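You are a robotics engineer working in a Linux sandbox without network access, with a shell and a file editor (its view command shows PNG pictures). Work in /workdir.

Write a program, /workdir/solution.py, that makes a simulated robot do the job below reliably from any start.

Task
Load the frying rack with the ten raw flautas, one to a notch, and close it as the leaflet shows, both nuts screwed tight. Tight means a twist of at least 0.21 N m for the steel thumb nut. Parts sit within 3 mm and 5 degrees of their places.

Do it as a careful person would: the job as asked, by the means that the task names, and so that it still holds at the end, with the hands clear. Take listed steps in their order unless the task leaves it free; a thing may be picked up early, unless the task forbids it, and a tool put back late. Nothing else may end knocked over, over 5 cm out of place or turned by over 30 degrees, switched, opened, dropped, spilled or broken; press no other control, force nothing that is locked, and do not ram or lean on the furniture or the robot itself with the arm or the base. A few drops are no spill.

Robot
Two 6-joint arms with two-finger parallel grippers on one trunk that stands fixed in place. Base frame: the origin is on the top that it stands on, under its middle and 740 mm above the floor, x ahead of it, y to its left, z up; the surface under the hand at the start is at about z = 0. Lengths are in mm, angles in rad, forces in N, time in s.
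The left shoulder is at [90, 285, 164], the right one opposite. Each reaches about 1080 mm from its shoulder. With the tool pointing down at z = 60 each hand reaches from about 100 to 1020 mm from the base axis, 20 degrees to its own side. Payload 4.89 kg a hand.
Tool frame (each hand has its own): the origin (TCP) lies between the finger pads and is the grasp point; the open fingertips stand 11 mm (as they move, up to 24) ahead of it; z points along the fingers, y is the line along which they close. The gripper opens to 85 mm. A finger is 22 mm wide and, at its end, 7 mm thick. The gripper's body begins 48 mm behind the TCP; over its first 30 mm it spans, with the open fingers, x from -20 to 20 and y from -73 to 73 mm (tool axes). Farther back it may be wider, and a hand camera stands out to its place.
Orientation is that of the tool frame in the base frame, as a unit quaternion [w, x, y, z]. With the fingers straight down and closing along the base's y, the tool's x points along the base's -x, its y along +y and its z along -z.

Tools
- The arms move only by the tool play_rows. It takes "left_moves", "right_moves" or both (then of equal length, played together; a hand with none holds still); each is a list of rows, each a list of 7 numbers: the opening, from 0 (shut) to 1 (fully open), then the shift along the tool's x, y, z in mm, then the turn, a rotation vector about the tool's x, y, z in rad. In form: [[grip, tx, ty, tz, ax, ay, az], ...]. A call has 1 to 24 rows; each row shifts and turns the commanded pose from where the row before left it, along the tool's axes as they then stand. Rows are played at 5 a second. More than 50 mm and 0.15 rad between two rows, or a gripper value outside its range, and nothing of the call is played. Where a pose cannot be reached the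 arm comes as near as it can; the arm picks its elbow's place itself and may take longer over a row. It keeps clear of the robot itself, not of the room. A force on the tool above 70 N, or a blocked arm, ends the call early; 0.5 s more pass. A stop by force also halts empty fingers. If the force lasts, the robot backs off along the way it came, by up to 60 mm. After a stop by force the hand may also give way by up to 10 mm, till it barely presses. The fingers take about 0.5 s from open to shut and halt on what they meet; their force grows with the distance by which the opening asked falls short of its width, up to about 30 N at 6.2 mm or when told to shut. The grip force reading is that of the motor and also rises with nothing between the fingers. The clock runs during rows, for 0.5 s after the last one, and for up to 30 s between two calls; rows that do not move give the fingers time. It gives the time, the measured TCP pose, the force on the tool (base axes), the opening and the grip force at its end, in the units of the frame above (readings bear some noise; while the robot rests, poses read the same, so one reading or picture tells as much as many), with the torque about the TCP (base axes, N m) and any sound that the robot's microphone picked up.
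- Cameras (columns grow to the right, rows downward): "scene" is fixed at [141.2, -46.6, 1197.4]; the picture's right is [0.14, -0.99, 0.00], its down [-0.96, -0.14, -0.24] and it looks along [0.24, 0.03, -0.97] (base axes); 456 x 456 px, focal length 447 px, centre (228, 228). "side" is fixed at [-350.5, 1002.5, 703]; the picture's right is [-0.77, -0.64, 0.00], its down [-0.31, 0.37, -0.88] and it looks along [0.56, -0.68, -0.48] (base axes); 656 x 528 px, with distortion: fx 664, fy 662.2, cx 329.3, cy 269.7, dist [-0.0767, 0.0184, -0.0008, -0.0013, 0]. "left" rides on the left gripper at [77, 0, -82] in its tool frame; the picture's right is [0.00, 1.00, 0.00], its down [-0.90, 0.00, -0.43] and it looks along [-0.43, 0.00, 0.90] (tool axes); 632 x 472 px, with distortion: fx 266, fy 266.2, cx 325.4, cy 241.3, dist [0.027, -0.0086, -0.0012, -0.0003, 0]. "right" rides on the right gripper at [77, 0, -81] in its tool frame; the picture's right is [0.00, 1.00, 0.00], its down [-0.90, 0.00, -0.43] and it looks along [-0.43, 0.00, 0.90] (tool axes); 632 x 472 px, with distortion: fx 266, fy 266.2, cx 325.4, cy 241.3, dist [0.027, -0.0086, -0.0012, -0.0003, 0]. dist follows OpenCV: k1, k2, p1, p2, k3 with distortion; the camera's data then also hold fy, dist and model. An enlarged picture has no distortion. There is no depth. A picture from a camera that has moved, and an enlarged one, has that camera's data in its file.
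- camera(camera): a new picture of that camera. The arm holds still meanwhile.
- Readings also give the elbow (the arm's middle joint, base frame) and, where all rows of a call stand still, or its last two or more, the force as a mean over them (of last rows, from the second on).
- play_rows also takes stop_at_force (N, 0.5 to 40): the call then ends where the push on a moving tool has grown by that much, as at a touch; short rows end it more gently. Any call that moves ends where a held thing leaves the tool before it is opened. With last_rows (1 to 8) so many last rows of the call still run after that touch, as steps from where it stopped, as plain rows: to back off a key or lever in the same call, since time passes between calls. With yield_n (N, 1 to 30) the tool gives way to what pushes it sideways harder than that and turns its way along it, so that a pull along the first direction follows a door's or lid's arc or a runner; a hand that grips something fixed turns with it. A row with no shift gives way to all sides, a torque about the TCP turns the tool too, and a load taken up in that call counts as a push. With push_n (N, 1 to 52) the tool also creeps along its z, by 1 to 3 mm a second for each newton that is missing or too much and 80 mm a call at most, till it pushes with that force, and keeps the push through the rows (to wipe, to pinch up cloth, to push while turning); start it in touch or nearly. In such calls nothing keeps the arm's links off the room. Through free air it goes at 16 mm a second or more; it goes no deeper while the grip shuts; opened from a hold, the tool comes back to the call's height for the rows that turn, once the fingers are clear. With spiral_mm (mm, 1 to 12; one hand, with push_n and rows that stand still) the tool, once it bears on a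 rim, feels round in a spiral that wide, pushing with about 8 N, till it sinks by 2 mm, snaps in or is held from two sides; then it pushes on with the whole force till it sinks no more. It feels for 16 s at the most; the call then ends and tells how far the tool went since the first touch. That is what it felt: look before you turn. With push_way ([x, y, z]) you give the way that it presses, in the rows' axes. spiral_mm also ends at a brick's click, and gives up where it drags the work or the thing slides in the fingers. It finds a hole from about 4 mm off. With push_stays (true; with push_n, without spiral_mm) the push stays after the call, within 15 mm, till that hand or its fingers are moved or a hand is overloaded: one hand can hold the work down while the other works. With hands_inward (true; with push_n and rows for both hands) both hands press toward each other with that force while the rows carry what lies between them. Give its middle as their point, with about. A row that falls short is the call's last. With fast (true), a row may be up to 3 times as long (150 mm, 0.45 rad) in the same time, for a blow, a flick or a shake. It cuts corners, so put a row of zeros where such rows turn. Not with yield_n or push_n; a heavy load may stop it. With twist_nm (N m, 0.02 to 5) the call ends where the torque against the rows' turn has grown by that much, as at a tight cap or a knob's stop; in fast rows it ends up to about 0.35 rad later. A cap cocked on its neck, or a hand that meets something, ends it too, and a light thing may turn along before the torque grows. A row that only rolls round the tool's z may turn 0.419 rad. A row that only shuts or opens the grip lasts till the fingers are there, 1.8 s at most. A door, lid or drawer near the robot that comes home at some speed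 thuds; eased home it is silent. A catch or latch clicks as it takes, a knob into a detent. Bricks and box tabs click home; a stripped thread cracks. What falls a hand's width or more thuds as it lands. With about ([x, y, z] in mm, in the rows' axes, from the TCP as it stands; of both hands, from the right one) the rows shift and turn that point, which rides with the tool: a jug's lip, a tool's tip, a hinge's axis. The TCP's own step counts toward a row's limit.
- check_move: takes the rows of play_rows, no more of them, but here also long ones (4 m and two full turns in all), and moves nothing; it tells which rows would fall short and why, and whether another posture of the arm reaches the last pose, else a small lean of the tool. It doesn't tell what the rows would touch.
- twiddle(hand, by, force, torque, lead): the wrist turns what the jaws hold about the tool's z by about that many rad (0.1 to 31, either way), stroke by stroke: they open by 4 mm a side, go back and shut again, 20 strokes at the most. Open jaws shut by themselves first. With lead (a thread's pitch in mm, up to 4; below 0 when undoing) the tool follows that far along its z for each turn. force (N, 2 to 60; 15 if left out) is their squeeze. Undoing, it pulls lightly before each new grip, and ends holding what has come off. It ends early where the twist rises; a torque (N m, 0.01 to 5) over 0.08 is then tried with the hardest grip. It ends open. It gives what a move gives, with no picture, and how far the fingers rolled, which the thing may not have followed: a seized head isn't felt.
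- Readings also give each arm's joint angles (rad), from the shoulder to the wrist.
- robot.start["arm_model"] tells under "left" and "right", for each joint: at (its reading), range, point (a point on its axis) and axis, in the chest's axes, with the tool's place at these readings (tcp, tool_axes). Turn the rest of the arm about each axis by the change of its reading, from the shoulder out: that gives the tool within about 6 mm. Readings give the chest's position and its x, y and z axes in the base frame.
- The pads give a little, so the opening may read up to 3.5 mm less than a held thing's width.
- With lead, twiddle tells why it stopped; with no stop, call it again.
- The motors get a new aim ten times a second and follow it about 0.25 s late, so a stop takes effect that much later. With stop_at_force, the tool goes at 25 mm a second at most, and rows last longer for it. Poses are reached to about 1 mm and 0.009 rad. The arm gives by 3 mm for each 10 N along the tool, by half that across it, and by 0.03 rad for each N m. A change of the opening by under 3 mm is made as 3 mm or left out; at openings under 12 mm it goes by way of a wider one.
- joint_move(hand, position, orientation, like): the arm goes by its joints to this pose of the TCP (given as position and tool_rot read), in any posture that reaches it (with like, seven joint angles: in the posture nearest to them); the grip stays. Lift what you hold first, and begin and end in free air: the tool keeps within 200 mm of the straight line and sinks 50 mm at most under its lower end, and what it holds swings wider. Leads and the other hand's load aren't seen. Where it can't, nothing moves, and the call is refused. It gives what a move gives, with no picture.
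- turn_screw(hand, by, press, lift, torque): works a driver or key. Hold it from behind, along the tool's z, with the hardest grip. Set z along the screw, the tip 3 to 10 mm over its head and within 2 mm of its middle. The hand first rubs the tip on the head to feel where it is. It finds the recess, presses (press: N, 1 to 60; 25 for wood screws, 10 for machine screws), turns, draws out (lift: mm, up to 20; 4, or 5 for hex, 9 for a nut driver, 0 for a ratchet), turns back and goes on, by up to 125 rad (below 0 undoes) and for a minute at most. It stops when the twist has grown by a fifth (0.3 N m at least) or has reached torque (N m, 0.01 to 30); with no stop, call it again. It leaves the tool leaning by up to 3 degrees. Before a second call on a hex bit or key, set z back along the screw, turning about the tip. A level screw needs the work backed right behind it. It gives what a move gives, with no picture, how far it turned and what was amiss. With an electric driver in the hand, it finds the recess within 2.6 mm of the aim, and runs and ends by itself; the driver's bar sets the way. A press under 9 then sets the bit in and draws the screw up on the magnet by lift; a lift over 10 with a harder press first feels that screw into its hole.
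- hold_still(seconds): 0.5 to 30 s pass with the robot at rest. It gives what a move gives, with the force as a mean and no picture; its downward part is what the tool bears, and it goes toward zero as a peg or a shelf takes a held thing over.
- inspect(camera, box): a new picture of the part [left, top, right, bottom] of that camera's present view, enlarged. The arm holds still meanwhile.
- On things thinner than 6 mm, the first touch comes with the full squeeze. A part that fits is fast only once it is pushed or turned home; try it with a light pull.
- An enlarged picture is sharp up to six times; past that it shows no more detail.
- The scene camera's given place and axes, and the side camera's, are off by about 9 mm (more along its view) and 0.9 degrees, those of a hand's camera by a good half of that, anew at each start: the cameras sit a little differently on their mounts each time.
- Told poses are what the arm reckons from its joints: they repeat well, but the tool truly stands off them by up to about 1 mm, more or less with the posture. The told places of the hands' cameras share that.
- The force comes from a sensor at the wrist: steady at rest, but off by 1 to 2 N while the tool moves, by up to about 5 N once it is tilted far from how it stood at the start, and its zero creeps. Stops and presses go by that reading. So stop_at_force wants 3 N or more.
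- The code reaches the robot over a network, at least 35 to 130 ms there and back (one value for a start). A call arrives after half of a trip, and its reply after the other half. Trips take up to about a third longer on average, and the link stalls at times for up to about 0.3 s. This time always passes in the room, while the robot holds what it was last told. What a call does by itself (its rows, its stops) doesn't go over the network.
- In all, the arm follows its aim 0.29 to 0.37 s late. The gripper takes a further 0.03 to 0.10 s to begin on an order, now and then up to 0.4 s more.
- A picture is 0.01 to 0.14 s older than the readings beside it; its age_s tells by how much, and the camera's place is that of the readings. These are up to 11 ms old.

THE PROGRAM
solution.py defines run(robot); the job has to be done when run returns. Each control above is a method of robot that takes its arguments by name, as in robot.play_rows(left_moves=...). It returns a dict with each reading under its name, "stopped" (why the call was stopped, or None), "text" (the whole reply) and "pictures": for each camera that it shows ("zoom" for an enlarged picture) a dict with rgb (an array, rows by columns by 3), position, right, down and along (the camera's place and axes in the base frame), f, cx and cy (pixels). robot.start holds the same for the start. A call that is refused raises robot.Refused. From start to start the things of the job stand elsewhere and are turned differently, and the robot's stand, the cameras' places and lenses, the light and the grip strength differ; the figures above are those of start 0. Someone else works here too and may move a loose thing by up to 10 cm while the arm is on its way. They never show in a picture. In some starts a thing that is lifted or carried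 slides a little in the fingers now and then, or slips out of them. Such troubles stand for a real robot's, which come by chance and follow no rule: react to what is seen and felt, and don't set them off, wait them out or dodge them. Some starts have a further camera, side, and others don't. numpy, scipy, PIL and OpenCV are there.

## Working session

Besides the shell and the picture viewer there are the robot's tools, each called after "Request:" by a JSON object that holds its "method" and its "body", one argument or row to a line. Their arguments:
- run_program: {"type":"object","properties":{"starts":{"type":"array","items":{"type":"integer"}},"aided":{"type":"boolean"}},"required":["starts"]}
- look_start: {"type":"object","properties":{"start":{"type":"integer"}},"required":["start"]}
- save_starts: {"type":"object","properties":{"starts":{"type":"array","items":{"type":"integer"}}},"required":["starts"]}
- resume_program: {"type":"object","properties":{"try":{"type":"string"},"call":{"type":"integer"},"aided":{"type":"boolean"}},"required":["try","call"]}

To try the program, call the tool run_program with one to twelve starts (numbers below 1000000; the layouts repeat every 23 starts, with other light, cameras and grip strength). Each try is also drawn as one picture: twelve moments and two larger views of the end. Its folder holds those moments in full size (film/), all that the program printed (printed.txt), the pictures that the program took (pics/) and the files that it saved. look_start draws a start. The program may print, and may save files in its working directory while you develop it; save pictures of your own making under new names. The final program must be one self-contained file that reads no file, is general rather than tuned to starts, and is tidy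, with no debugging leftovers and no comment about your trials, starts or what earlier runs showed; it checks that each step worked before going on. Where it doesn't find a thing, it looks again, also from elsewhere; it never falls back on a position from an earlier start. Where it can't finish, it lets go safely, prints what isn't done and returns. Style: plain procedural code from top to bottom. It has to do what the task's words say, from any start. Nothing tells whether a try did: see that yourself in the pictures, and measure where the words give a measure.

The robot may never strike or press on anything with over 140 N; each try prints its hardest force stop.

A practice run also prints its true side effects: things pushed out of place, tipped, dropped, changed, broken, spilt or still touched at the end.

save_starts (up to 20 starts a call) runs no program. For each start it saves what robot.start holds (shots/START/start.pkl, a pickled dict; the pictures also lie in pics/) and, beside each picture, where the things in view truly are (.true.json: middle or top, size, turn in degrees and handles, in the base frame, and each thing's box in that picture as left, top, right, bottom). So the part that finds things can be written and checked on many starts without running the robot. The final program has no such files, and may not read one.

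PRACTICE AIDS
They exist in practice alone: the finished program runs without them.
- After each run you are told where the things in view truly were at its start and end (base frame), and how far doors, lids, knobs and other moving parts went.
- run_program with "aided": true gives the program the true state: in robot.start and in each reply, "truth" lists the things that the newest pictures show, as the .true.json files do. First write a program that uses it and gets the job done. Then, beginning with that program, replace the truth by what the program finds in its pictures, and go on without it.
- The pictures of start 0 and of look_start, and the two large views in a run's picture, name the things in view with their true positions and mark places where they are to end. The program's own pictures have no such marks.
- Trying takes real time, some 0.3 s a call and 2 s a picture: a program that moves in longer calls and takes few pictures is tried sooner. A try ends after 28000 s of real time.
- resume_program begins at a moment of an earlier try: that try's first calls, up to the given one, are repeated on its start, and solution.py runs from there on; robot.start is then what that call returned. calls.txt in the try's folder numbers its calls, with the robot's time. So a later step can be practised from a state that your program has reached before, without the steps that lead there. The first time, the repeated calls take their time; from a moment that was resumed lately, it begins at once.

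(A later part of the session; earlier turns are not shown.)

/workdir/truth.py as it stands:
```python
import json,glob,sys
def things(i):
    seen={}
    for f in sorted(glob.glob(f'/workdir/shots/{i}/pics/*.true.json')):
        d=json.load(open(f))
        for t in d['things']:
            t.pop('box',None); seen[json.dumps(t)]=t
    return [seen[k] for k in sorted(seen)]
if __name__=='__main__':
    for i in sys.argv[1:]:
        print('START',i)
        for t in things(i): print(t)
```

```bash
cd /workdir; python3 - <<'E'
from truth import things
import pickle, collections
names=collections.Counter()
for i in range(26):
    T=things(i)
    s=pickle.load(open(f'shots/{i}/start.pkl','rb'))
    print('START',i,list(s['pictures']),s['left_position'],s['right_position'], s['left_tool_rot'], s['right_tool_rot'], s['chest position'], s['arm_model']['left']['point'][0], s['arm_model']['right']['point'][0])
    fl=[t for t in T if t['name']=='raw flauta']
    import numpy as np
    if fl: print('   flautas',len(fl),np.mean([t['centre'] for t in fl],0).round(),fl[0]['yaw'],fl[0]['size'])
    for t in T:
        names[t['name']]+=1
        if t['name']!='raw flauta': print('   ',t['name'],t['centre'],t['size'],t['yaw'],t['tilt'],t['foot_top_z'])
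print(names)
E
```

```text
START 0 ['scene', 'right', 'left', 'side'] [601.5, 404.0, 336.8] [458.2, -124.8, 403.2] [0.0, 0.0, 1.0, 0.0] [0.001, 0.0, 1.0, 0.0] [-0.0, -0.0, 164.1] [60.0, 420.0, 0.0] [60.0, -420.0, 0.0]
   flautas 10 [353. 296.  20.] -89.0 [24.0, 23.0, 132.0]
    dark spacer [184.0, -269.0, 15.0] [22.0, 22.0, 30.0] -94.0 0 [0.0, 30.0]
    dark spacer [186.0, -356.0, 10.0] [22.0, 22.0, 30.0] -92.0 90 [-4.0, 25.0]
    dark spacer [190.0, -226.0, 15.0] [22.0, 22.0, 30.0] -153.0 0 [0.0, 30.0]
    dark spacer [238.0, -311.0, 23.0] [22.0, 22.0, 30.0] -90.0 0 [8.0, 38.0]
    notched tier [315.0, -345.0, 31.0] [272.0, 90.0, 21.0] -90.0 0 [20.0, 41.0]
    rack base [321.0, -19.0, 59.0] [280.0, 124.0, 117.0] 122.0 0 [0.0, 117.0]
START 1 ['scene', 'right', 'left', 'side'] [478.0, 401.2, 321.3] [459.2, -121.7, 377.0] [0.001, -0.001, 1.0, 0.0] [0.0, 0.0, 1.0, 0.0] [0.0, 0.0, 163.9] [60.0, 420.0, 0.0] [60.0, -420.0, 0.0]
   flautas 10 [368. 296.  20.] -91.0 [24.0, 23.0, 132.0]
    dark spacer [176.0, -302.0, 15.0] [22.0, 22.0, 30.0] 50.0 0 [0.0, 30.0]
    dark spacer [195.0, -345.0, 10.0] [22.0, 22.0, 30.0] 88.0 90 [-4.0, 25.0]
    dark spacer [223.0, -166.0, 10.0] [22.0, 22.0, 30.0] -174.0 90 [-4.0, 25.0]
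    dark spacer [350.0, -132.0, 15.0] [22.0, 22.0, 30.0] -37.0 0 [0.0, 30.0]
    notched tier [315.0, -345.0, 31.0] [272.0, 90.0, 21.0] -90.0 0 [20.0, 41.0]
    rack base [327.0, -8.0, 59.0] [280.0, 124.0, 117.0] -174.0 0 [0.0, 117.0]
START 2 ['scene', 'right', 'left', 'side'] [458.3, 532.1, 376.8] [388.4, 21.9, 336.5] [0.001, 0.0, 1.0, 0.0] [-0.001, 0.001, 1.0, 0.001] [-0.2, -0.0, 164.0] [60.0, 420.0, 0.0] [60.0, -420.0, 0.0]
   flautas 10 [357. 387.  20.] -91.0 [24.0, 23.0, 132.0]
    dark spacer [124.0, -222.0, 15.0] [22.0, 22.0, 30.0] -160.0 0 [0.0, 30.0]
    dark spacer [155.0, -278.0, 15.0] [22.0, 22.0, 30.0] -51.0 0 [0.0, 30.0]
    dark spacer [252.0, 32.0, 15.0] [22.0, 22.0, 30.0] -171.0 0 [0.0, 30.0]
    dark spacer [275.0, -16.0, 15.0] [22.0, 22.0, 30.0] 134.0 0 [0.0, 30.0]
    notched tier [308.0, -235.0, 31.0] [272.0, 90.0, 21.0] -90.0 0 [20.0, 41.0]
    rack base [383.0, 93.0, 59.0] [280.0, 124.0, 117.0] -85.0 0 [0.0, 117.0]
START 3 ['scene', 'right', 'left', 'side'] [567.8, 500.2, 303.0] [474.2, 22.1, 390.8] [-0.001, 0.0, 1.0, 0.0] [0.0, 0.0, 1.0, 0.0] [-0.0, 0.1, 164.1] [60.0, 420.0, 0.0] [60.0, -420.0, 0.0]
   flautas 10 [359. 370.  20.] -90.0 [24.0, 23.0, 132.0]
    dark spacer [184.0, -321.0, 15.0] [22.0, 22.0, 30.0] -5.0 0 [0.0, 30.0]
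    dark spacer [189.0, -246.0, 15.0] [22.0, 22.0, 30.0] 132.0 0 [0.0, 30.0]
    dark spacer [211.0, -34.0, 15.0] [22.0, 22.0, 30.0] -60.0 0 [0.0, 30.0]
    dark spacer [261.0, 20.0, 15.0] [22.0, 22.0, 30.0] -60.0 0 [0.0, 30.0]
    notched tier [319.0, -244.0, 31.0] [272.0, 90.0, 21.0] -89.0 0 [20.0, 41.0]
    rack base [367.0, 80.0, 59.0] [280.0, 124.0, 117.0] -96.0 0 [0.0, 117.0]
START 4 ['scene', 'right', 'left', 'side'] [496.1, 531.1, 338.6] [385.8, 45.8, 320.1] [0.001, -0.001, 1.0, 0.001] [0.0, 0.0, 1.0, 0.0] [0.1, -0.1, 164.1] [60.0, 420.0, 0.0] [60.0, -420.0, 0.0]
   flautas 10 [357. 398.  20.] -91.0 [24.0, 23.0, 132.0]
    dark spacer [182.0, -69.0, 15.0] [22.0, 22.0, 30.0] -122.0 0 [0.0, 30.0]
    dark spacer [184.0, -339.0, 10.0] [22.0, 22.0, 30.0] 96.0 90 [-4.0, 25.0]
    dark spacer [228.0, -273.0, 23.0] [22.0, 22.0, 30.0] -163.0 0 [8.0, 38.0]
    dark spacer [360.0, -65.0, 15.0] [22.0, 22.0, 30.0] 134.0 0 [0.0, 30.0]
    notched tier [315.0, -245.0, 31.0] [272.0, 90.0, 21.0] -90.0 0 [20.0, 41.0]
    rack base [317.0, 107.0, 59.0] [280.0, 124.0, 117.0] 34.0 0 [0.0, 117.0]
START 5 ['scene', 'right', 'left', 'side'] [546.8, 485.4, 364.4] [388.3, 0.4, 383.0] [0.0, 0.0, 1.0, 0.0] [0.0, 0.0, 1.0, 0.0] [-0.1, 0.2, 164.0] [60.0, 420.0, 0.0] [60.0, -420.0, 0.0]
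   flautas 10 [362. 390.  20.] -89.0 [24.0, 23.0, 132.0]
    dark spacer [180.0, -209.0, 15.0] [22.0, 22.0, 30.0] -46.0 0 [0.0, 30.0]
    dark spacer [197.0, 20.0, 15.0] [22.0, 22.0, 30.0] -170.0 0 [0.0, 30.0]
    dark spacer [224.0, -38.0, 15.0] [22.0, 22.0, 30.0] 131.0 0 [0.0, 30.0]
    dark spacer [239.0, -223.0, 23.0] [22.0, 22.0, 30.0] -55.0 0 [8.0, 38.0]
    notched tier [315.0, -245.0, 31.0] [272.0, 90.0, 21.0] -90.0 0 [20.0, 41.0]
    rack base [383.0, 65.0, 59.0] [280.0, 124.0, 117.0] -87.0 0 [0.0, 117.0]
START 6 ['scene', 'right', 'left', 'side'] [529.3, 501.7, 377.7] [561.1, -8.4, 337.4] [0.0, 0.0, 1.0, 0.0] [0.001, 0.001, 1.0, 0.0] [-0.2, 0.1, 163.9] [60.0, 420.0, 0.0] [60.0, -420.0, 0.0]
   flautas 10 [361. 378.  20.] -91.0 [24.0, 23.0, 132.0]
    dark spacer [190.0, -219.0, 15.0] [22.0, 22.0, 30.0] -61.0 0 [0.0, 30.0]
    dark spacer [190.0, -61.0, 15.0] [22.0, 22.0, 30.0] -69.0 0 [0.0, 30.0]
    dark spacer [386.0, -77.0, 15.0] [22.0, 22.0, 30.0] -60.0 0 [0.0, 30.0]
    dark spacer [94.0, -311.0, 15.0] [22.0, 22.0, 30.0] -136.0 0 [0.0, 30.0]
    notched tier [315.0, -245.0, 31.0] [272.0, 90.0, 21.0] -90.0 0 [20.0, 41.0]
    rack base [314.0, 107.0, 59.0] [280.0, 124.0, 117.0] -29.0 0 [0.0, 117.0]
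START 7 ['scene', 'right', 'left', 'side'] [492.6, 580.3, 378.5] [473.4, -27.8, 396.5] [0.0, 0.0, 1.0, 0.0] [0.0, 0.0, 1.0, -0.002] [0.0, -0.1, 164.0] [60.0, 420.0, 0.0] [60.0, -420.0, 0.0]
   flautas 10 [356. 389.  20.] -86.0 [24.0, 23.0, 132.0]
    dark spacer [137.0, -211.0, 15.0] [22.0, 22.0, 30.0] -21.0 0 [0.0, 30.0]
    dark spacer [177.0, -74.0, 15.0] [22.0, 22.0, 30.0] -111.0 0 [0.0, 30.0]
    dark spacer [184.0, -123.0, 10.0] [22.0, 22.0, 30.0] -78.0 90 [-4.0, 25.0]
    dark spacer [195.0, -279.0, 15.0] [22.0, 22.0, 30.0] 154.0 0 [0.0, 30.0]
    notched tier [315.0, -245.0, 31.0] [272.0, 90.0, 21.0] -90.0 0 [20.0, 41.0]
    rack base [339.0, 52.0, 59.0] [280.0, 124.0, 117.0] 176.0 0 [0.0, 117.0]
START 8 ['scene', 'right', 'left', 'side'] [446.0, 404.1, 312.2] [388.2, -8.0, 380.7] [-0.001, 0.001, 1.0, 0.0] [0.0, 0.0, 1.0, 0.0] [-0.1, 0.1, 164.0] [60.0, 420.0, 0.0] [60.0, -420.0, 0.0]
   flautas 10 [362. 338.  20.] -94.0 [24.0, 23.0, 132.0]
    dark spacer [157.0, -271.0, 15.0] [22.0, 22.0, 30.0] 20.0 0 [0.0, 30.0]
    dark spacer [166.0, -369.0, 15.0] [22.0, 22.0, 30.0] 178.0 0 [0.0, 30.0]
    dark spacer [244.0, -113.0, 10.0] [22.0, 22.0, 30.0] -7.0 90 [-4.0, 25.0]
    dark spacer [294.0, -132.0, 15.0] [22.0, 22.0, 30.0] -105.0 0 [0.0, 30.0]
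    notched tier [315.0, -295.0, 31.0] [272.0, 90.0, 21.0] -90.0 0 [20.0, 41.0]
    rack base [323.0, 44.0, 59.0] [280.0, 124.0, 117.0] -31.0 0 [0.0, 117.0]
START 9 ['scene', 'right', 'left', 'side'] [543.1, 138.0, 332.1] [579.6, -283.8, 391.0] [-0.001, 0.0, 1.0, 0.001] [0.001, -0.001, 1.0, 0.001] [-0.1, -0.0, 164.1] [60.0, 420.0, 0.0] [60.0, -420.0, 0.0]
   flautas 10 [362. 180.  20.] -90.0 [24.0, 23.0, 132.0]
    dark spacer [143.0, -536.0, 15.0] [22.0, 22.0, 30.0] 158.0 0 [0.0, 30.0]
    dark spacer [188.0, -223.0, 15.0] [22.0, 22.0, 30.0] 10.0 0 [0.0, 30.0]
    dark spacer [227.0, -509.0, 23.0] [22.0, 22.0, 30.0] -94.0 0 [8.0, 38.0]
    dark spacer [231.0, -280.0, 15.0] [22.0, 22.0, 30.0] -177.0 0 [0.0, 30.0]
    notched tier [315.0, -445.0, 31.0] [272.0, 90.0, 21.0] -90.0 0 [20.0, 41.0]
    rack base [405.0, -118.0, 59.0] [280.0, 124.0, 117.0] 81.0 0 [0.0, 117.0]
START 10 ['scene', 'right', 'left', 'side'] [490.9, 598.8, 362.6] [474.7, -6.8, 396.4] [0.0, 0.0, 1.0, 0.0] [0.001, -0.001, 1.0, -0.001] [-0.1, -0.0, 164.1] [60.0, 420.0, 0.0] [60.0, -420.0, 0.0]
   flautas 10 [356. 376.  20.] -90.0 [24.0, 23.0, 132.0]
    dark spacer [129.0, -310.0, 15.0] [22.0, 22.0, 30.0] -129.0 0 [0.0, 30.0]
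    dark spacer [148.0, -226.0, 15.0] [22.0, 22.0, 30.0] 101.0 0 [0.0, 30.0]
    dark spacer [188.0, -118.0, 15.0] [22.0, 22.0, 30.0] 157.0 0 [0.0, 30.0]
    dark spacer [194.0, -173.0, 15.0] [22.0, 22.0, 30.0] -69.0 0 [0.0, 30.0]
    notched tier [320.0, -239.0, 31.0] [272.0, 90.0, 21.0] -91.0 0 [20.0, 41.0]
    rack base [348.0, 94.0, 59.0] [280.0, 124.0, 117.0] -43.0 0 [0.0, 117.0]
START 11 ['scene', 'right', 'left', 'side'] [527.8, 338.6, 337.6] [555.1, -80.4, 366.9] [0.0, 0.0, 1.0, 0.0] [0.0, 0.0, 1.0, 0.0] [0.0, 0.2, 164.1] [60.0, 420.0, 0.0] [60.0, -420.0, 0.0]
   flautas 10 [362. 280.  20.] -90.0 [24.0, 23.0, 132.0]
    dark spacer [174.0, -308.0, 15.0] [22.0, 22.0, 30.0] 126.0 0 [0.0, 30.0]
    dark spacer [183.0, -228.0, 15.0] [22.0, 22.0, 30.0] 102.0 0 [0.0, 30.0]
    dark spacer [245.0, -204.0, 23.0] [22.0, 22.0, 30.0] -118.0 0 [8.0, 38.0]
    dark spacer [249.0, -313.0, 23.0] [22.0, 22.0, 30.0] -173.0 0 [8.0, 38.0]
    notched tier [319.0, -342.0, 31.0] [272.0, 90.0, 21.0] -90.0 0 [20.0, 41.0]
    rack base [318.0, -19.0, 59.0] [280.0, 124.0, 117.0] 62.0 0 [0.0, 117.0]
START 12 ['scene', 'right', 'left', 'side'] [416.2, 544.4, 348.2] [385.7, 44.1, 301.7] [-0.001, -0.001, 1.0, -0.001] [-0.001, 0.0, 1.0, 0.0] [0.1, 0.0, 164.2] [60.0, 420.0, 0.0] [60.0, -420.0, 0.0]
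   flautas 10 [367. 382.  20.] -90.0 [24.0, 23.0, 132.0]
    dark spacer [165.0, -338.0, 15.0] [22.0, 22.0, 30.0] -156.0 0 [0.0, 30.0]
    dark spacer [209.0, -235.0, 23.0] [22.0, 22.0, 30.0] -43.0 0 [8.0, 38.0]
    dark spacer [232.0, -45.0, 15.0] [22.0, 22.0, 30.0] -121.0 0 [0.0, 30.0]
    dark spacer [319.0, -67.0, 15.0] [22.0, 22.0, 30.0] 13.0 0 [0.0, 30.0]
    notched tier [306.0, -255.0, 31.0] [272.0, 90.0, 21.0] -89.0 0 [20.0, 41.0]
    rack base [331.0, 131.0, 59.0] [280.0, 124.0, 117.0] 161.0 0 [0.0, 117.0]
START 13 ['scene', 'right', 'left', 'side'] [566.2, 316.7, 341.2] [516.8, -217.1, 350.5] [0.001, 0.002, 1.0, 0.001] [0.0, 0.0, 1.0, 0.0] [-0.1, -0.1, 164.0] [60.0, 420.0, 0.0] [60.0, -420.0, 0.0]
   flautas 10 [360. 228.  20.] -92.0 [24.0, 23.0, 132.0]
    dark spacer [184.0, -408.0, 15.0] [22.0, 22.0, 30.0] -24.0 0 [0.0, 30.0]
    dark spacer [195.0, -323.0, 15.0] [22.0, 22.0, 30.0] -151.0 0 [0.0, 30.0]
    dark spacer [220.0, -175.0, 15.0] [22.0, 22.0, 30.0] 152.0 0 [0.0, 30.0]
    dark spacer [238.0, -361.0, 23.0] [22.0, 22.0, 30.0] -90.0 0 [8.0, 38.0]
    notched tier [315.0, -395.0, 31.0] [272.0, 90.0, 21.0] -90.0 0 [20.0, 41.0]
    rack base [322.0, -37.0, 59.0] [280.0, 124.0, 117.0] -173.0 0 [0.0, 117.0]
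START 14 ['scene', 'right', 'left', 'side'] [441.0, 482.8, 319.5] [386.4, 44.0, 360.1] [0.0, 0.0, 1.0, 0.0] [0.0, 0.0, 1.0, 0.0] [-0.0, 0.0, 163.8] [60.0, 420.0, 0.0] [60.0, -420.0, 0.0]
   flautas 10 [350. 376.  20.] -88.0 [24.0, 23.0, 132.0]
    dark spacer [143.0, -231.0, 15.0] [22.0, 22.0, 30.0] -164.0 0 [0.0, 30.0]
    dark spacer [167.0, -310.0, 15.0] [22.0, 22.0, 30.0] 39.0 0 [0.0, 30.0]
    dark spacer [225.0, -62.0, 10.0] [22.0, 22.0, 30.0] 5.0 90 [-4.0, 25.0]
    dark spacer [280.0, 20.0, 15.0] [22.0, 22.0, 30.0] 106.0 0 [0.0, 30.0]
    notched tier [315.0, -245.0, 31.0] [272.0, 90.0, 21.0] -90.0 0 [20.0, 41.0]
    rack base [372.0, 153.0, 59.0] [280.0, 124.0, 117.0] 4.0 0 [0.0, 117.0]
START 15 ['scene', 'right', 'left', 'side'] [578.6, 513.4, 361.4] [561.3, -4.6, 320.5] [0.0, -0.001, 1.0, 0.0] [0.0, 0.0, 1.0, 0.0] [-0.0, 0.1, 163.9] [60.0, 420.0, 0.0] [60.0, -420.0, 0.0]
   flautas 10 [354. 398.  20.] -90.0 [24.0, 23.0, 132.0]
    dark spacer [184.0, -169.0, 10.0] [22.0, 22.0, 30.0] 84.0 90 [-4.0, 25.0]
    dark spacer [205.0, -221.0, 15.0] [22.0, 22.0, 30.0] -121.0 0 [0.0, 30.0]
    dark spacer [238.0, -113.0, 23.0] [22.0, 22.0, 30.0] -90.0 0 [8.0, 38.0]
    dark spacer [52.0, -179.0, 15.0] [22.0, 22.0, 30.0] -167.0 0 [0.0, 30.0]
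    notched tier [315.0, -245.0, 31.0] [272.0, 90.0, 21.0] -90.0 0 [20.0, 41.0]
    rack base [348.0, 20.0, 59.0] [280.0, 124.0, 117.0] 15.0 0 [0.0, 117.0]
START 16 ['scene', 'right', 'left', 'side'] [601.9, 313.4, 341.3] [653.3, -282.6, 271.3] [0.0, 0.0, 1.0, 0.0] [-0.002, 0.002, 1.0, 0.001] [0.0, 0.1, 164.0] [60.0, 420.0, 0.0] [60.0, -420.0, 0.0]
   flautas 10 [361. 281.  20.] -88.0 [24.0, 23.0, 132.0]
    dark spacer [148.0, -375.0, 15.0] [22.0, 22.0, 30.0] -13.0 0 [0.0, 30.0]
    dark spacer [216.0, -154.0, 15.0] [22.0, 22.0, 30.0] -50.0 0 [0.0, 30.0]
    dark spacer [220.0, -359.0, 23.0] [22.0, 22.0, 30.0] -150.0 0 [8.0, 38.0]
    dark spacer [252.0, -82.0, 15.0] [22.0, 22.0, 30.0] -58.0 0 [0.0, 30.0]
    notched tier [315.0, -345.0, 31.0] [272.0, 90.0, 21.0] -90.0 0 [20.0, 41.0]
    rack base [383.0, -25.0, 59.0] [280.0, 124.0, 117.0] -95.0 0 [0.0, 117.0]
START 17 ['scene', 'right', 'left', 'side'] [456.0, 390.0, 342.9] [559.7, -37.6, 312.1] [-0.001, 0.0, 1.0, 0.0] [0.0, 0.0, 1.0, 0.0] [0.0, 0.1, 164.1] [60.0, 420.0, 0.0] [60.0, -420.0, 0.0]
   flautas 10 [363. 380.  20.] -92.0 [24.0, 23.0, 132.0]
    dark spacer [173.0, -148.0, 15.0] [22.0, 22.0, 30.0] 9.0 0 [0.0, 30.0]
    dark spacer [178.0, -294.0, 15.0] [22.0, 22.0, 30.0] -110.0 0 [0.0, 30.0]
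    dark spacer [194.0, -210.0, 15.0] [22.0, 22.0, 30.0] -32.0 0 [0.0, 30.0]
    dark spacer [238.0, -113.0, 23.0] [22.0, 22.0, 30.0] -90.0 0 [8.0, 38.0]
    notched tier [315.0, -245.0, 31.0] [272.0, 90.0, 21.0] -90.0 0 [20.0, 41.0]
    rack base [314.0, 28.0, 59.0] [280.0, 124.0, 117.0] 165.0 0 [0.0, 117.0]
START 18 ['scene', 'right', 'left', 'side'] [511.5, 492.9, 386.7] [561.2, 22.9, 327.3] [0.001, 0.0, 1.0, 0.0] [0.001, 0.001, 1.0, 0.0] [0.1, 0.0, 164.1] [60.0, 420.0, 0.0] [60.0, -420.0, 0.0]
   flautas 10 [366. 376.  20.] -92.0 [24.0, 23.0, 132.0]
    dark spacer [140.0, -317.0, 15.0] [22.0, 22.0, 30.0] -164.0 0 [0.0, 30.0]
    dark spacer [157.0, -214.0, 15.0] [22.0, 22.0, 30.0] -75.0 0 [0.0, 30.0]
    dark spacer [204.0, 22.0, 15.0] [22.0, 22.0, 30.0] 154.0 0 [0.0, 30.0]
    dark spacer [207.0, -31.0, 15.0] [22.0, 22.0, 30.0] -15.0 0 [0.0, 30.0]
    notched tier [320.0, -257.0, 31.0] [272.0, 90.0, 21.0] -91.0 0 [20.0, 41.0]
    rack base [392.0, 67.0, 59.0] [280.0, 124.0, 117.0] -94.0 0 [0.0, 117.0]
START 19 ['scene', 'right', 'left', 'side'] [467.6, 579.0, 330.4] [385.6, 44.6, 358.5] [0.0, 0.0, 1.0, 0.0] [0.0, 0.0, 1.0, 0.0] [0.0, 0.2, 163.9] [60.0, 420.0, 0.0] [60.0, -420.0, 0.0]
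   flautas 10 [362. 380.  20.] -90.0 [24.0, 23.0, 132.0]
    dark spacer [111.0, -208.0, 15.0] [22.0, 22.0, 30.0] 61.0 0 [0.0, 30.0]
    dark spacer [141.0, -300.0, 15.0] [22.0, 22.0, 30.0] 26.0 0 [0.0, 30.0]
    dark spacer [185.0, -109.0, 10.0] [22.0, 22.0, 30.0] -90.0 90 [-4.0, 25.0]
    dark spacer [238.0, -162.0, 23.0] [22.0, 22.0, 30.0] -90.0 0 [8.0, 38.0]
    notched tier [315.0, -245.0, 31.0] [272.0, 90.0, 21.0] -90.0 0 [20.0, 41.0]
    rack base [331.0, 81.0, 59.0] [280.0, 124.0, 117.0] -121.0 0 [0.0, 117.0]
START 20 ['scene', 'right', 'left', 'side'] [483.8, 623.9, 395.6] [388.3, 8.4, 362.5] [0.0, 0.0, 1.0, 0.0] [0.0, 0.0, 1.0, 0.0] [0.1, -0.0, 164.1] [60.0, 420.0, 0.0] [60.0, -420.0, 0.0]
   flautas 10 [351. 384.  20.] -91.0 [24.0, 23.0, 132.0]
    dark spacer [139.0, -259.0, 15.0] [22.0, 22.0, 30.0] -156.0 0 [0.0, 30.0]
    dark spacer [238.0, -203.0, 23.0] [22.0, 22.0, 30.0] 117.0 0 [8.0, 38.0]
    dark spacer [257.0, 27.0, 15.0] [22.0, 22.0, 30.0] -4.0 0 [0.0, 30.0]
    dark spacer [298.0, -30.0, 15.0] [22.0, 22.0, 30.0] -17.0 0 [0.0, 30.0]
    notched tier [315.0, -245.0, 31.0] [272.0, 90.0, 21.0] -90.0 0 [20.0, 41.0]
    rack base [304.0, 137.0, 59.0] [280.0, 124.0, 117.0] 4.0 0 [0.0, 117.0]
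START 21 ['scene', 'right', 'left', 'side'] [509.7, 428.2, 337.1] [549.3, -115.5, 343.9] [0.0, 0.001, 1.0, 0.001] [0.001, 0.001, 1.0, 0.0] [-0.1, -0.0, 163.9] [60.0, 420.0, 0.0] [60.0, -420.0, 0.0]
   flautas 10 [356. 295.  20.] -90.0 [24.0, 23.0, 132.0]
    dark spacer [197.0, -437.0, 15.0] [22.0, 22.0, 30.0] -89.0 0 [0.0, 30.0]
    dark spacer [204.0, -242.0, 15.0] [22.0, 22.0, 30.0] 20.0 0 [0.0, 30.0]
    dark spacer [238.0, -311.0, 23.0] [22.0, 22.0, 30.0] -90.0 0 [8.0, 38.0]
    dark spacer [343.0, -154.0, 15.0] [22.0, 22.0, 30.0] -2.0 0 [0.0, 30.0]
    notched tier [315.0, -345.0, 31.0] [272.0, 90.0, 21.0] -90.0 0 [20.0, 41.0]
    rack base [347.0, 22.0, 59.0] [280.0, 124.0, 117.0] -163.0 0 [0.0, 117.0]
START 22 ['scene', 'right', 'left', 'side'] [482.0, 480.9, 332.8] [388.2, 15.8, 341.0] [-0.001, -0.002, 1.0, -0.002] [0.0, 0.0, 1.0, 0.0] [0.1, 0.1, 164.0] [60.0, 420.0, 0.0] [60.0, -420.0, 0.0]
   flautas 10 [362. 380.  20.] -90.0 [24.0, 23.0, 132.0]
    dark spacer [180.0, -112.0, 15.0] [22.0, 22.0, 30.0] -7.0 0 [0.0, 30.0]
    dark spacer [180.0, -220.0, 15.0] [22.0, 22.0, 30.0] -33.0 0 [0.0, 30.0]
    dark spacer [191.0, 28.0, 15.0] [22.0, 22.0, 30.0] 98.0 0 [0.0, 30.0]
    dark spacer [225.0, -219.0, 23.0] [22.0, 22.0, 30.0] -10.0 0 [8.0, 38.0]
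    notched tier [315.0, -245.0, 31.0] [272.0, 90.0, 21.0] -90.0 0 [20.0, 41.0]
    rack base [338.0, 85.0, 59.0] [280.0, 124.0, 117.0] 116.0 0 [0.0, 117.0]
START 23 ['scene', 'right', 'left', 'side'] [519.6, 384.1, 391.5] [554.2, -85.6, 356.1] [0.001, 0.001, 1.0, 0.0] [0.001, 0.0, 1.0, 0.001] [-0.1, 0.2, 164.0] [60.0, 420.0, 0.0] [60.0, -420.0, 0.0]
   flautas 10 [353. 296.  20.] -89.0 [24.0, 23.0, 132.0]
    dark spacer [184.0, -269.0, 15.0] [22.0, 22.0, 30.0] -94.0 0 [0.0, 30.0]
    dark spacer [186.0, -356.0, 10.0] [22.0, 22.0, 30.0] -92.0 90 [-4.0, 25.0]
    dark spacer [190.0, -226.0, 15.0] [22.0, 22.0, 30.0] -153.0 0 [0.0, 30.0]
    dark spacer [238.0, -311.0, 23.0] [22.0, 22.0, 30.0] -90.0 0 [8.0, 38.0]
    notched tier [315.0, -345.0, 31.0] [272.0, 90.0, 21.0] -90.0 0 [20.0, 41.0]
    rack base [321.0, -19.0, 59.0] [280.0, 124.0, 117.0] 122.0 0 [0.0, 117.0]
START 24 ['scene', 'right', 'left', 'side'] [618.6, 421.7, 295.9] [466.5, -92.6, 360.1] [-0.001, 0.0, 1.0, -0.001] [0.001, 0.001, 1.0, 0.0] [0.0, 0.0, 164.0] [60.0, 420.0, 0.0] [60.0, -420.0, 0.0]
   flautas 10 [368. 296.  20.] -91.0 [24.0, 23.0, 132.0]
    dark spacer [176.0, -302.0, 15.0] [22.0, 22.0, 30.0] 50.0 0 [0.0, 30.0]
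    dark spacer [195.0, -345.0, 10.0] [22.0, 22.0, 30.0] 88.0 90 [-4.0, 25.0]
    dark spacer [223.0, -166.0, 10.0] [22.0, 22.0, 30.0] -174.0 90 [-4.0, 25.0]
    dark spacer [350.0, -132.0, 15.0] [22.0, 22.0, 30.0] -37.0 0 [0.0, 30.0]
    notched tier [315.0, -345.0, 31.0] [272.0, 90.0, 21.0] -90.0 0 [20.0, 41.0]
    rack base [327.0, -8.0, 59.0] [280.0, 124.0, 117.0] -174.0 0 [0.0, 117.0]
START 25 ['scene', 'right', 'left', 'side'] [491.1, 591.3, 402.3] [474.6, 11.5, 395.7] [0.0, 0.0, 1.0, 0.0] [0.0, 0.0, 1.0, 0.0] [-0.1, 0.2, 164.0] [60.0, 420.0, 0.0] [60.0, -420.0, 0.0]
   flautas 10 [357. 387.  20.] -91.0 [24.0, 23.0, 132.0]
    dark spacer [124.0, -222.0, 15.0] [22.0, 22.0, 30.0] -160.0 0 [0.0, 30.0]
    dark spacer [155.0, -278.0, 15.0] [22.0, 22.0, 30.0] -51.0 0 [0.0, 30.0]
    dark spacer [252.0, 32.0, 15.0] [22.0, 22.0, 30.0] -171.0 0 [0.0, 30.0]
    dark spacer [275.0, -16.0, 15.0] [22.0, 22.0, 30.0] 134.0 0 [0.0, 30.0]
    notched tier [308.0, -235.0, 31.0] [272.0, 90.0, 21.0] -90.0 0 [20.0, 41.0]
    rack base [383.0, 93.0, 59.0] [280.0, 124.0, 117.0] -85.0 0 [0.0, 117.0]
Counter({'raw flauta': 260, 'dark spacer': 104, 'notched tier': 26, 'rack base': 26})
```

```bash
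cd /workdir; cat > solution.py <<'E'
import numpy as np, cv2, pickle, time
from scipy.spatial.transform import Rotation as Rot

S={}
def upd(r):
    S['r']=r
    return r
def pose(h):
    r=S['r']; q=r[h+'_tool_rot']
    return np.array(r[h+'_position'],float), Rot.from_quat([q[1],q[2],q[3],q[0]]).as_matrix()
def down(yaw,pitch=0):
    return Rot.from_euler('z',yaw).as_matrix()@np.diag([-1.,1,-1])@Rot.from_euler('y',pitch).as_matrix()
def move(robot,h,p,R,g=1.0,**kw):
    p0,R0=pose(h); p=np.array(p,float)
    rv=Rot.from_matrix(R0.T@R).as_rotvec()
    n=int(max(1,np.ceil(np.linalg.norm(p-p0)/45),np.ceil(np.linalg.norm(rv)/0.14)))
    rows=[];Rc=R0
    for i in range(n):
        rows.append([g,*(Rc.T@(p-p0)/n),*(rv/n)]); Rc=Rc@Rot.from_rotvec(rv/n).as_matrix()
    rows=[[float(x) for x in r] for r in rows]
    for i in range(0,n,24):
        r=upd(robot.play_rows(**{h+'_moves':rows[i:i+24]},**kw))
    print('move',h,p,'->',r[h+'_position'],r['stopped'],r['t'],list(r.get('pictures',{})))
    return r
def run(robot):
    upd(robot.start)
    print([m for m in dir(robot) if not m.startswith('_')])
    r=move(robot,'right',[450,-20,330],down(0,-0.45))
    print(r['text'])
    print({k:v for k,v in r.items() if k not in('text','pictures')})
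    r=robot.camera(camera='right'); print(r['text'])
    for box in ([100,0,532,324],[120,20,330,180],[310,20,520,180],[120,140,330,300],[310,140,520,300]):
        r=robot.inspect(camera='right',box=box); print(r['text'])
        print({kk:(vv if kk!='rgb' else vv.shape) for kk,vv in r['pictures']['zoom'].items()})
    r=move(robot,'right',[380,-345,250],down(0,0.44))
    r=robot.camera(camera='right')
    r=robot.camera(camera='scene')
    r=robot.inspect(camera='scene',box=[150,80,320,210])
E
```

```text
(no output)
```

Request:
{"method": "run_program", "body": {
  "starts": [0]
}}

```text
start 0: the program ran to its end; ended at 4 s after 11 calls; force stops 0; side effects: none; picture: runs/003_start0/film.png
truly, at the start (base frame, mm): rack base middle [321.0, -19.0, 59.0], turned 122.0 degrees; raw flauta middle [276.0, 389.0, 20.0], turned -89.0 degrees; raw flauta middle [277.0, 342.0, 20.0], turned -89.0 degrees; raw flauta middle [278.0, 295.0, 20.0], turned -89.0 degrees; raw flauta middle [279.0, 248.0, 20.0], turned -89.0 degrees; raw flauta middle [280.0, 201.0, 20.0], turned -89.0 degrees; dark spacer middle [184.0, -269.0, 15.0], turned -94.0 degrees; dark spacer middle [190.0, -226.0, 15.0], turned -153.0 degrees; raw flauta middle [426.0, 392.0, 20.0], turned -89.0 degrees; raw flauta middle [427.0, 345.0, 20.0], turned -89.0 degrees; raw flauta middle [428.0, 298.0, 20.0], turned -89.0 degrees; raw flauta middle [429.0, 251.0, 20.0], turned -89.0 degrees; raw flauta middle [430.0, 204.0, 20.0], turned -89.0 degrees; dark spacer middle [238.0, -311.0, 23.0], turned -90.0 degrees; dark spacer middle [186.0, -356.0, 10.0], turned -92.0 degrees; notched tier middle [315.0, -345.0, 31.0], turned -90.0 degrees
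truly, at the end (base frame, mm): rack base middle [321.0, -19.0, 59.0], turned 122.0 degrees; raw flauta middle [276.0, 389.0, 20.0], turned -89.0 degrees; raw flauta middle [277.0, 342.0, 20.0], turned -89.0 degrees; raw flauta middle [278.0, 295.0, 20.0], turned -89.0 degrees; raw flauta middle [279.0, 248.0, 20.0], turned -89.0 degrees; raw flauta middle [280.0, 201.0, 20.0], turned -89.0 degrees; dark spacer middle [184.0, -269.0, 15.0], turned -94.0 degrees; dark spacer middle [190.0, -226.0, 15.0], turned -153.0 degrees; raw flauta middle [426.0, 392.0, 20.0], turned -89.0 degrees; raw flauta middle [427.0, 345.0, 20.0], turned -89.0 degrees; raw flauta middle [428.0, 298.0, 20.0], turned -89.0 degrees; raw flauta middle [429.0, 251.0, 20.0], turned -89.0 degrees; raw flauta middle [430.0, 204.0, 20.0], turned -89.0 degrees; dark spacer middle [238.0, -311.0, 23.0], turned -90.0 degrees; dark spacer middle [186.0, -356.0, 10.0], turned -92.0 degrees; notched tier middle [315.0, -345.0, 31.0], turned -90.0 degrees
.443, -3.665]
chest position: [-0.0, -0.0, 164.1]
chest axes: [[1.0, 0.0, 0.0], [0.0, 1.0, 0.0], [0.0, 0.0, 1.0]]
{'stopped': None, 't': 1.4, 'left_position': [601.4, 404.1, 336.8], 'left_tool_rot': [0.0, 0.0, 1.0, 0.0], 'left_force': [-0.2, -0.1, 0.1], 'left_wrist_torque': [0.03, -0.03, -0.01], 'left_width': 85.3, 'left_grip_force': 0.0, 'left_joint angles': [-0.22, 0.079, 0.0, 1.515, 1.593, 1.571, -0.22], 'left_elbow': [94.1, 420.1, 588.1], 'right_position': [449.6, -20.1, 330.4], 'right_tool_rot': [0.222, 0.002, 0.975, 0.0], 'right_force': [-0.4, 0.6, 1.5], 'right_wrist_torque': [-0.04, 0.01, -0.04], 'right_width': 85.3, 'right_grip_force': 0.0, 'right_joint angles': [0.675, -0.014, 0.0, 1.778, 2.121, 1.845, 0.632], 'right_elbow': [50.9, -417.8, 589.3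], "right joints allow a turn about the tool's z of": [2.443, -3.665], 'chest position': [-0.0, -0.0, 164.1], 'chest axes': [[1.0, 0.0, 0.0], [0.0, 1.0, 0.0], [0.0, 0.0, 1.0]]}
taken
1.48 times; it has an f, cx and cy of its own
{'position': array([346. , -19.6, 370.9]), 'right': array([3.6e-03, 1.0e+00, 5.0e-04]), 'down': array([ 0.6282, -0.0026,  0.778 ]), 'along': array([ 0.778 , -0.0026, -0.6282]), 'f': 393.8, 'cx': 329.1, 'cy': 350.1, 'age_s': 0.026, 'rgb': (472, 632, 3)}
3.00 times; it has an f, cx and cy of its own
{'position': array([346. , -19.5, 370.8]), 'right': array([3.2e-03, 1.0e+00, 7.0e-04]), 'down': array([ 0.6282, -0.0025,  0.778 ]), 'along': array([ 0.778 , -0.0021, -0.6282]), 'f': 798.9, 'cx': 613.0, 'cy': 653.0, 'age_s': 0.029, 'rgb': (472, 632, 3)}
3.01 times; it has an f, cx and cy of its own
{'position': array([346. , -19.6, 370.7]), 'right': array([3.e-03, 1.e+00, 9.e-04]), 'down': array([ 0.6282, -0.0025,  0.778 ]), 'along': array([ 0.778 , -0.0018, -0.6282]), 'f': 799.8, 'cx': 49.9, 'cy': 653.6, 'age_s': 0.032, 'rgb': (472, 632, 3)}
2.96 times; it has an f, cx and cy of its own
{'position': array([346. , -19.6, 370.8]), 'right': array([0.0028, 1.    , 0.0011]), 'down': array([ 0.6281, -0.0025,  0.7781]), 'along': array([ 0.7781, -0.0016, -0.6281]), 'f': 788.5, 'cx': 609.4, 'cy': 298.6, 'age_s': 0.026, 'rgb': (472, 632, 3)}
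2.97 times; it has an f, cx and cy of its own
{'position': array([346. , -19.4, 370.9]), 'right': array([0.003 , 1.    , 0.0012]), 'down': array([ 0.6282, -0.0029,  0.7781]), 'along': array([ 0.7781, -0.0016, -0.6282]), 'f': 788.9, 'cx': 53.4, 'cy': 298.5, 'age_s': 0.019, 'rgb': (472, 632, 3)}
move right [ 380. -345.  250.] -> [381.1, -344.8, 249.5] None 4.1 []
```

```bash
cd /workdir; ls -R runs/003_start0; cat runs/003_start0/calls.txt; head -30 runs/003_start0/printed.txt
```

```text
runs/003_start0:
calls.txt
film
film.png
pics
printed.txt
solution.py

runs/003_start0/film:
00_0s.png
01_0s.png
02_0s.png
03_4s.png
04_4s.png
05_4s.png
06_4s.png
07_4s.png
08_4s.png
09_4s.png
10_4s.png
11_4s.png

runs/003_start0/pics:
000_left.json
000_left.png
000_right.json
000_right.png
000_scene.json
000_scene.png
000_side.json
000_side.png
002_right.json
002_right.png
003_zoom.json
003_zoom.png
004_zoom.json
004_zoom.png
005_zoom.json
005_zoom.png
006_zoom.json
006_zoom.png
007_zoom.json
007_zoom.png
009_right.json
009_right.png
010_scene.json
010_scene.png
011_zoom.json
011_zoom.png
1 1.4 s play_rows
2 1.5 s camera
3 1.6 s inspect
4 1.6 s inspect
5 1.7 s inspect
6 1.8 s inspect
7 1.8 s inspect
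8 4.1 s play_rows
9 4.1 s camera
10 4.2 s camera
11 4.2 s inspect
['Refused', 'start']
move right [450. -20. 330.] -> [449.6, -20.1, 330.4] None 1.4 []
t: 1.4
left_position: [601.4, 404.1, 336.8]
left_tool_rot: [0.0, 0.0, 1.0, 0.0]
left_force: [-0.2, -0.1, 0.1]
left_wrist_torque: [0.03, -0.03, -0.01]
left_width: 85.3
left_grip_force: 0.0
left_joint angles: [-0.22, 0.079, 0.0, 1.515, 1.593, 1.571, -0.22]
left_elbow: [94.1, 420.1, 588.1]
right_position: [449.6, -20.1, 330.4]
right_tool_rot: [0.222, 0.002, 0.975, 0.0]
right_force: [-0.4, 0.6, 1.5]
right_wrist_torque: [-0.04, 0.01, -0.04]
right_width: 85.3
right_grip_force: 0.0
right_joint angles: [0.675, -0.014, 0.0, 1.778, 2.121, 1.845, 0.632]
right_elbow: [50.9, -417.8, 589.3]
right joints allow a turn about the tool's z of: [2.443, -3.665]
chest position: [-0.0, -0.0, 164.1]
chest axes: [[1.0, 0.0, 0.0], [0.0, 1.0, 0.0], [0.0, 0.0, 1.0]]
{'stopped': None, 't': 1.4, 'left_position': [601.4, 404.1, 336.8], 'left_tool_rot': [0.0, 0.0, 1.0, 0.0], 'left_force': [-0.2, -0.1, 0.1], 'left_wrist_torque': [0.03, -0.03, -0.01], 'left_width': 85.3, 'left_grip_force': 0.0, 'left_joint angles': [-0.22, 0.079, 0.0, 1.515, 1.593, 1.571, -0.22], 'left_elbow': [94.1, 420.1, 588.1], 'right_position': [449.6, -20.1, 330.4], 'right_tool_rot': [0.222, 0.002, 0.975, 0.0], 'right_force': [-0.4, 0.6, 1.5], 'right_wrist_torque': [-0.04, 0.01, -0.04], 'right_width': 85.3, 'right_grip_force': 0.0, 'right_joint angles': [0.675, -0.014, 0.0, 1.778, 2.121, 1.845, 0.632], 'right_elbow': [50.9, -417.8, 589.3], "right joints allow a turn about the tool's z of": [2.443, -3.665], 'chest position': [-0.0, -0.0, 164.1], 'chest axes': [[1.0, 0.0, 0.0], [0.0, 1.0, 0.0], [0.0, 0.0, 1.0]]}
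taken
1.48 times; it has an f, cx and cy of its own
{'position': array([346. , -19.6, 370.9]), 'right': array([3.6e-03, 1.0e+00, 5.0e-04]), 'down': array([ 0.6282, -0.0026,  0.778 ]), 'along': array([ 0.778 , -0.0026, -0.6282]), 'f': 393.8, 'cx': 329.1, 'cy': 350.1, 'age_s': 0.026, 'rgb': (472, 632, 3)}
3.00 times; it has an f, cx and cy of its own
{'position': array([346. , -19.5, 370.8]), 'right': array([3.2e-03, 1.0e+00, 7.0e-04]), 'down': array([ 0.6282, -0.0025,  0.778 ]), 'along': array([ 0.778 , -0.0021, -0.6282]), 'f': 798.9, 'cx': 613.0, 'cy': 653.0, 'age_s': 0.029, 'rgb': (472, 632, 3)}
3.01 times; it has an f, cx and cy of its own
{'position': array([346. , -19.6, 370.7]), 'right': array([3.e-03, 1.e+00, 9.e-04]), 'down': array([ 0.6282, -0.0025,  0.778 ]), 'along': array([ 0.778 , -0.0018, -0.6282]), 'f': 799.8, 'cx': 49.9, 'cy': 653.6, 'age_s': 0.032, 'rgb': (472, 632, 3)}
```

View /workdir/runs/003_start0/pics/002_right.png

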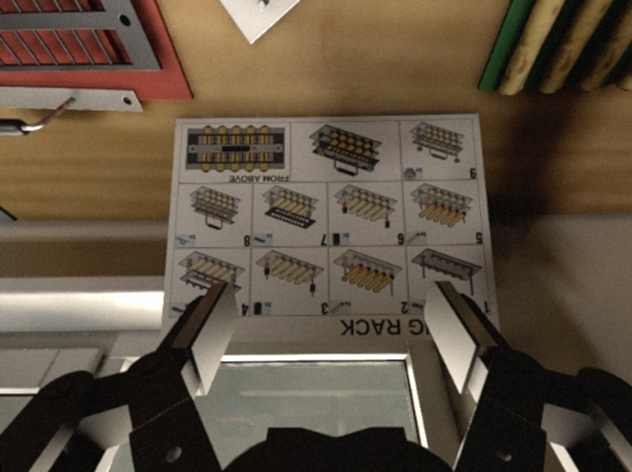

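```bash
cd /workdir; python3 -c "
import cv2, numpy as np
d='runs/003_start0/pics/'
ims=[cv2.rotate(cv2.imread(d+f'00{i}_zoom.png'),cv2.ROTATE_180) for i in (7,6,5,4)]
cv2.imwrite('v/m0.png',np.vstack([np.hstack(ims[0:2]),np.hstack(ims[2:4])]))
"
```

```text
(no output)
```

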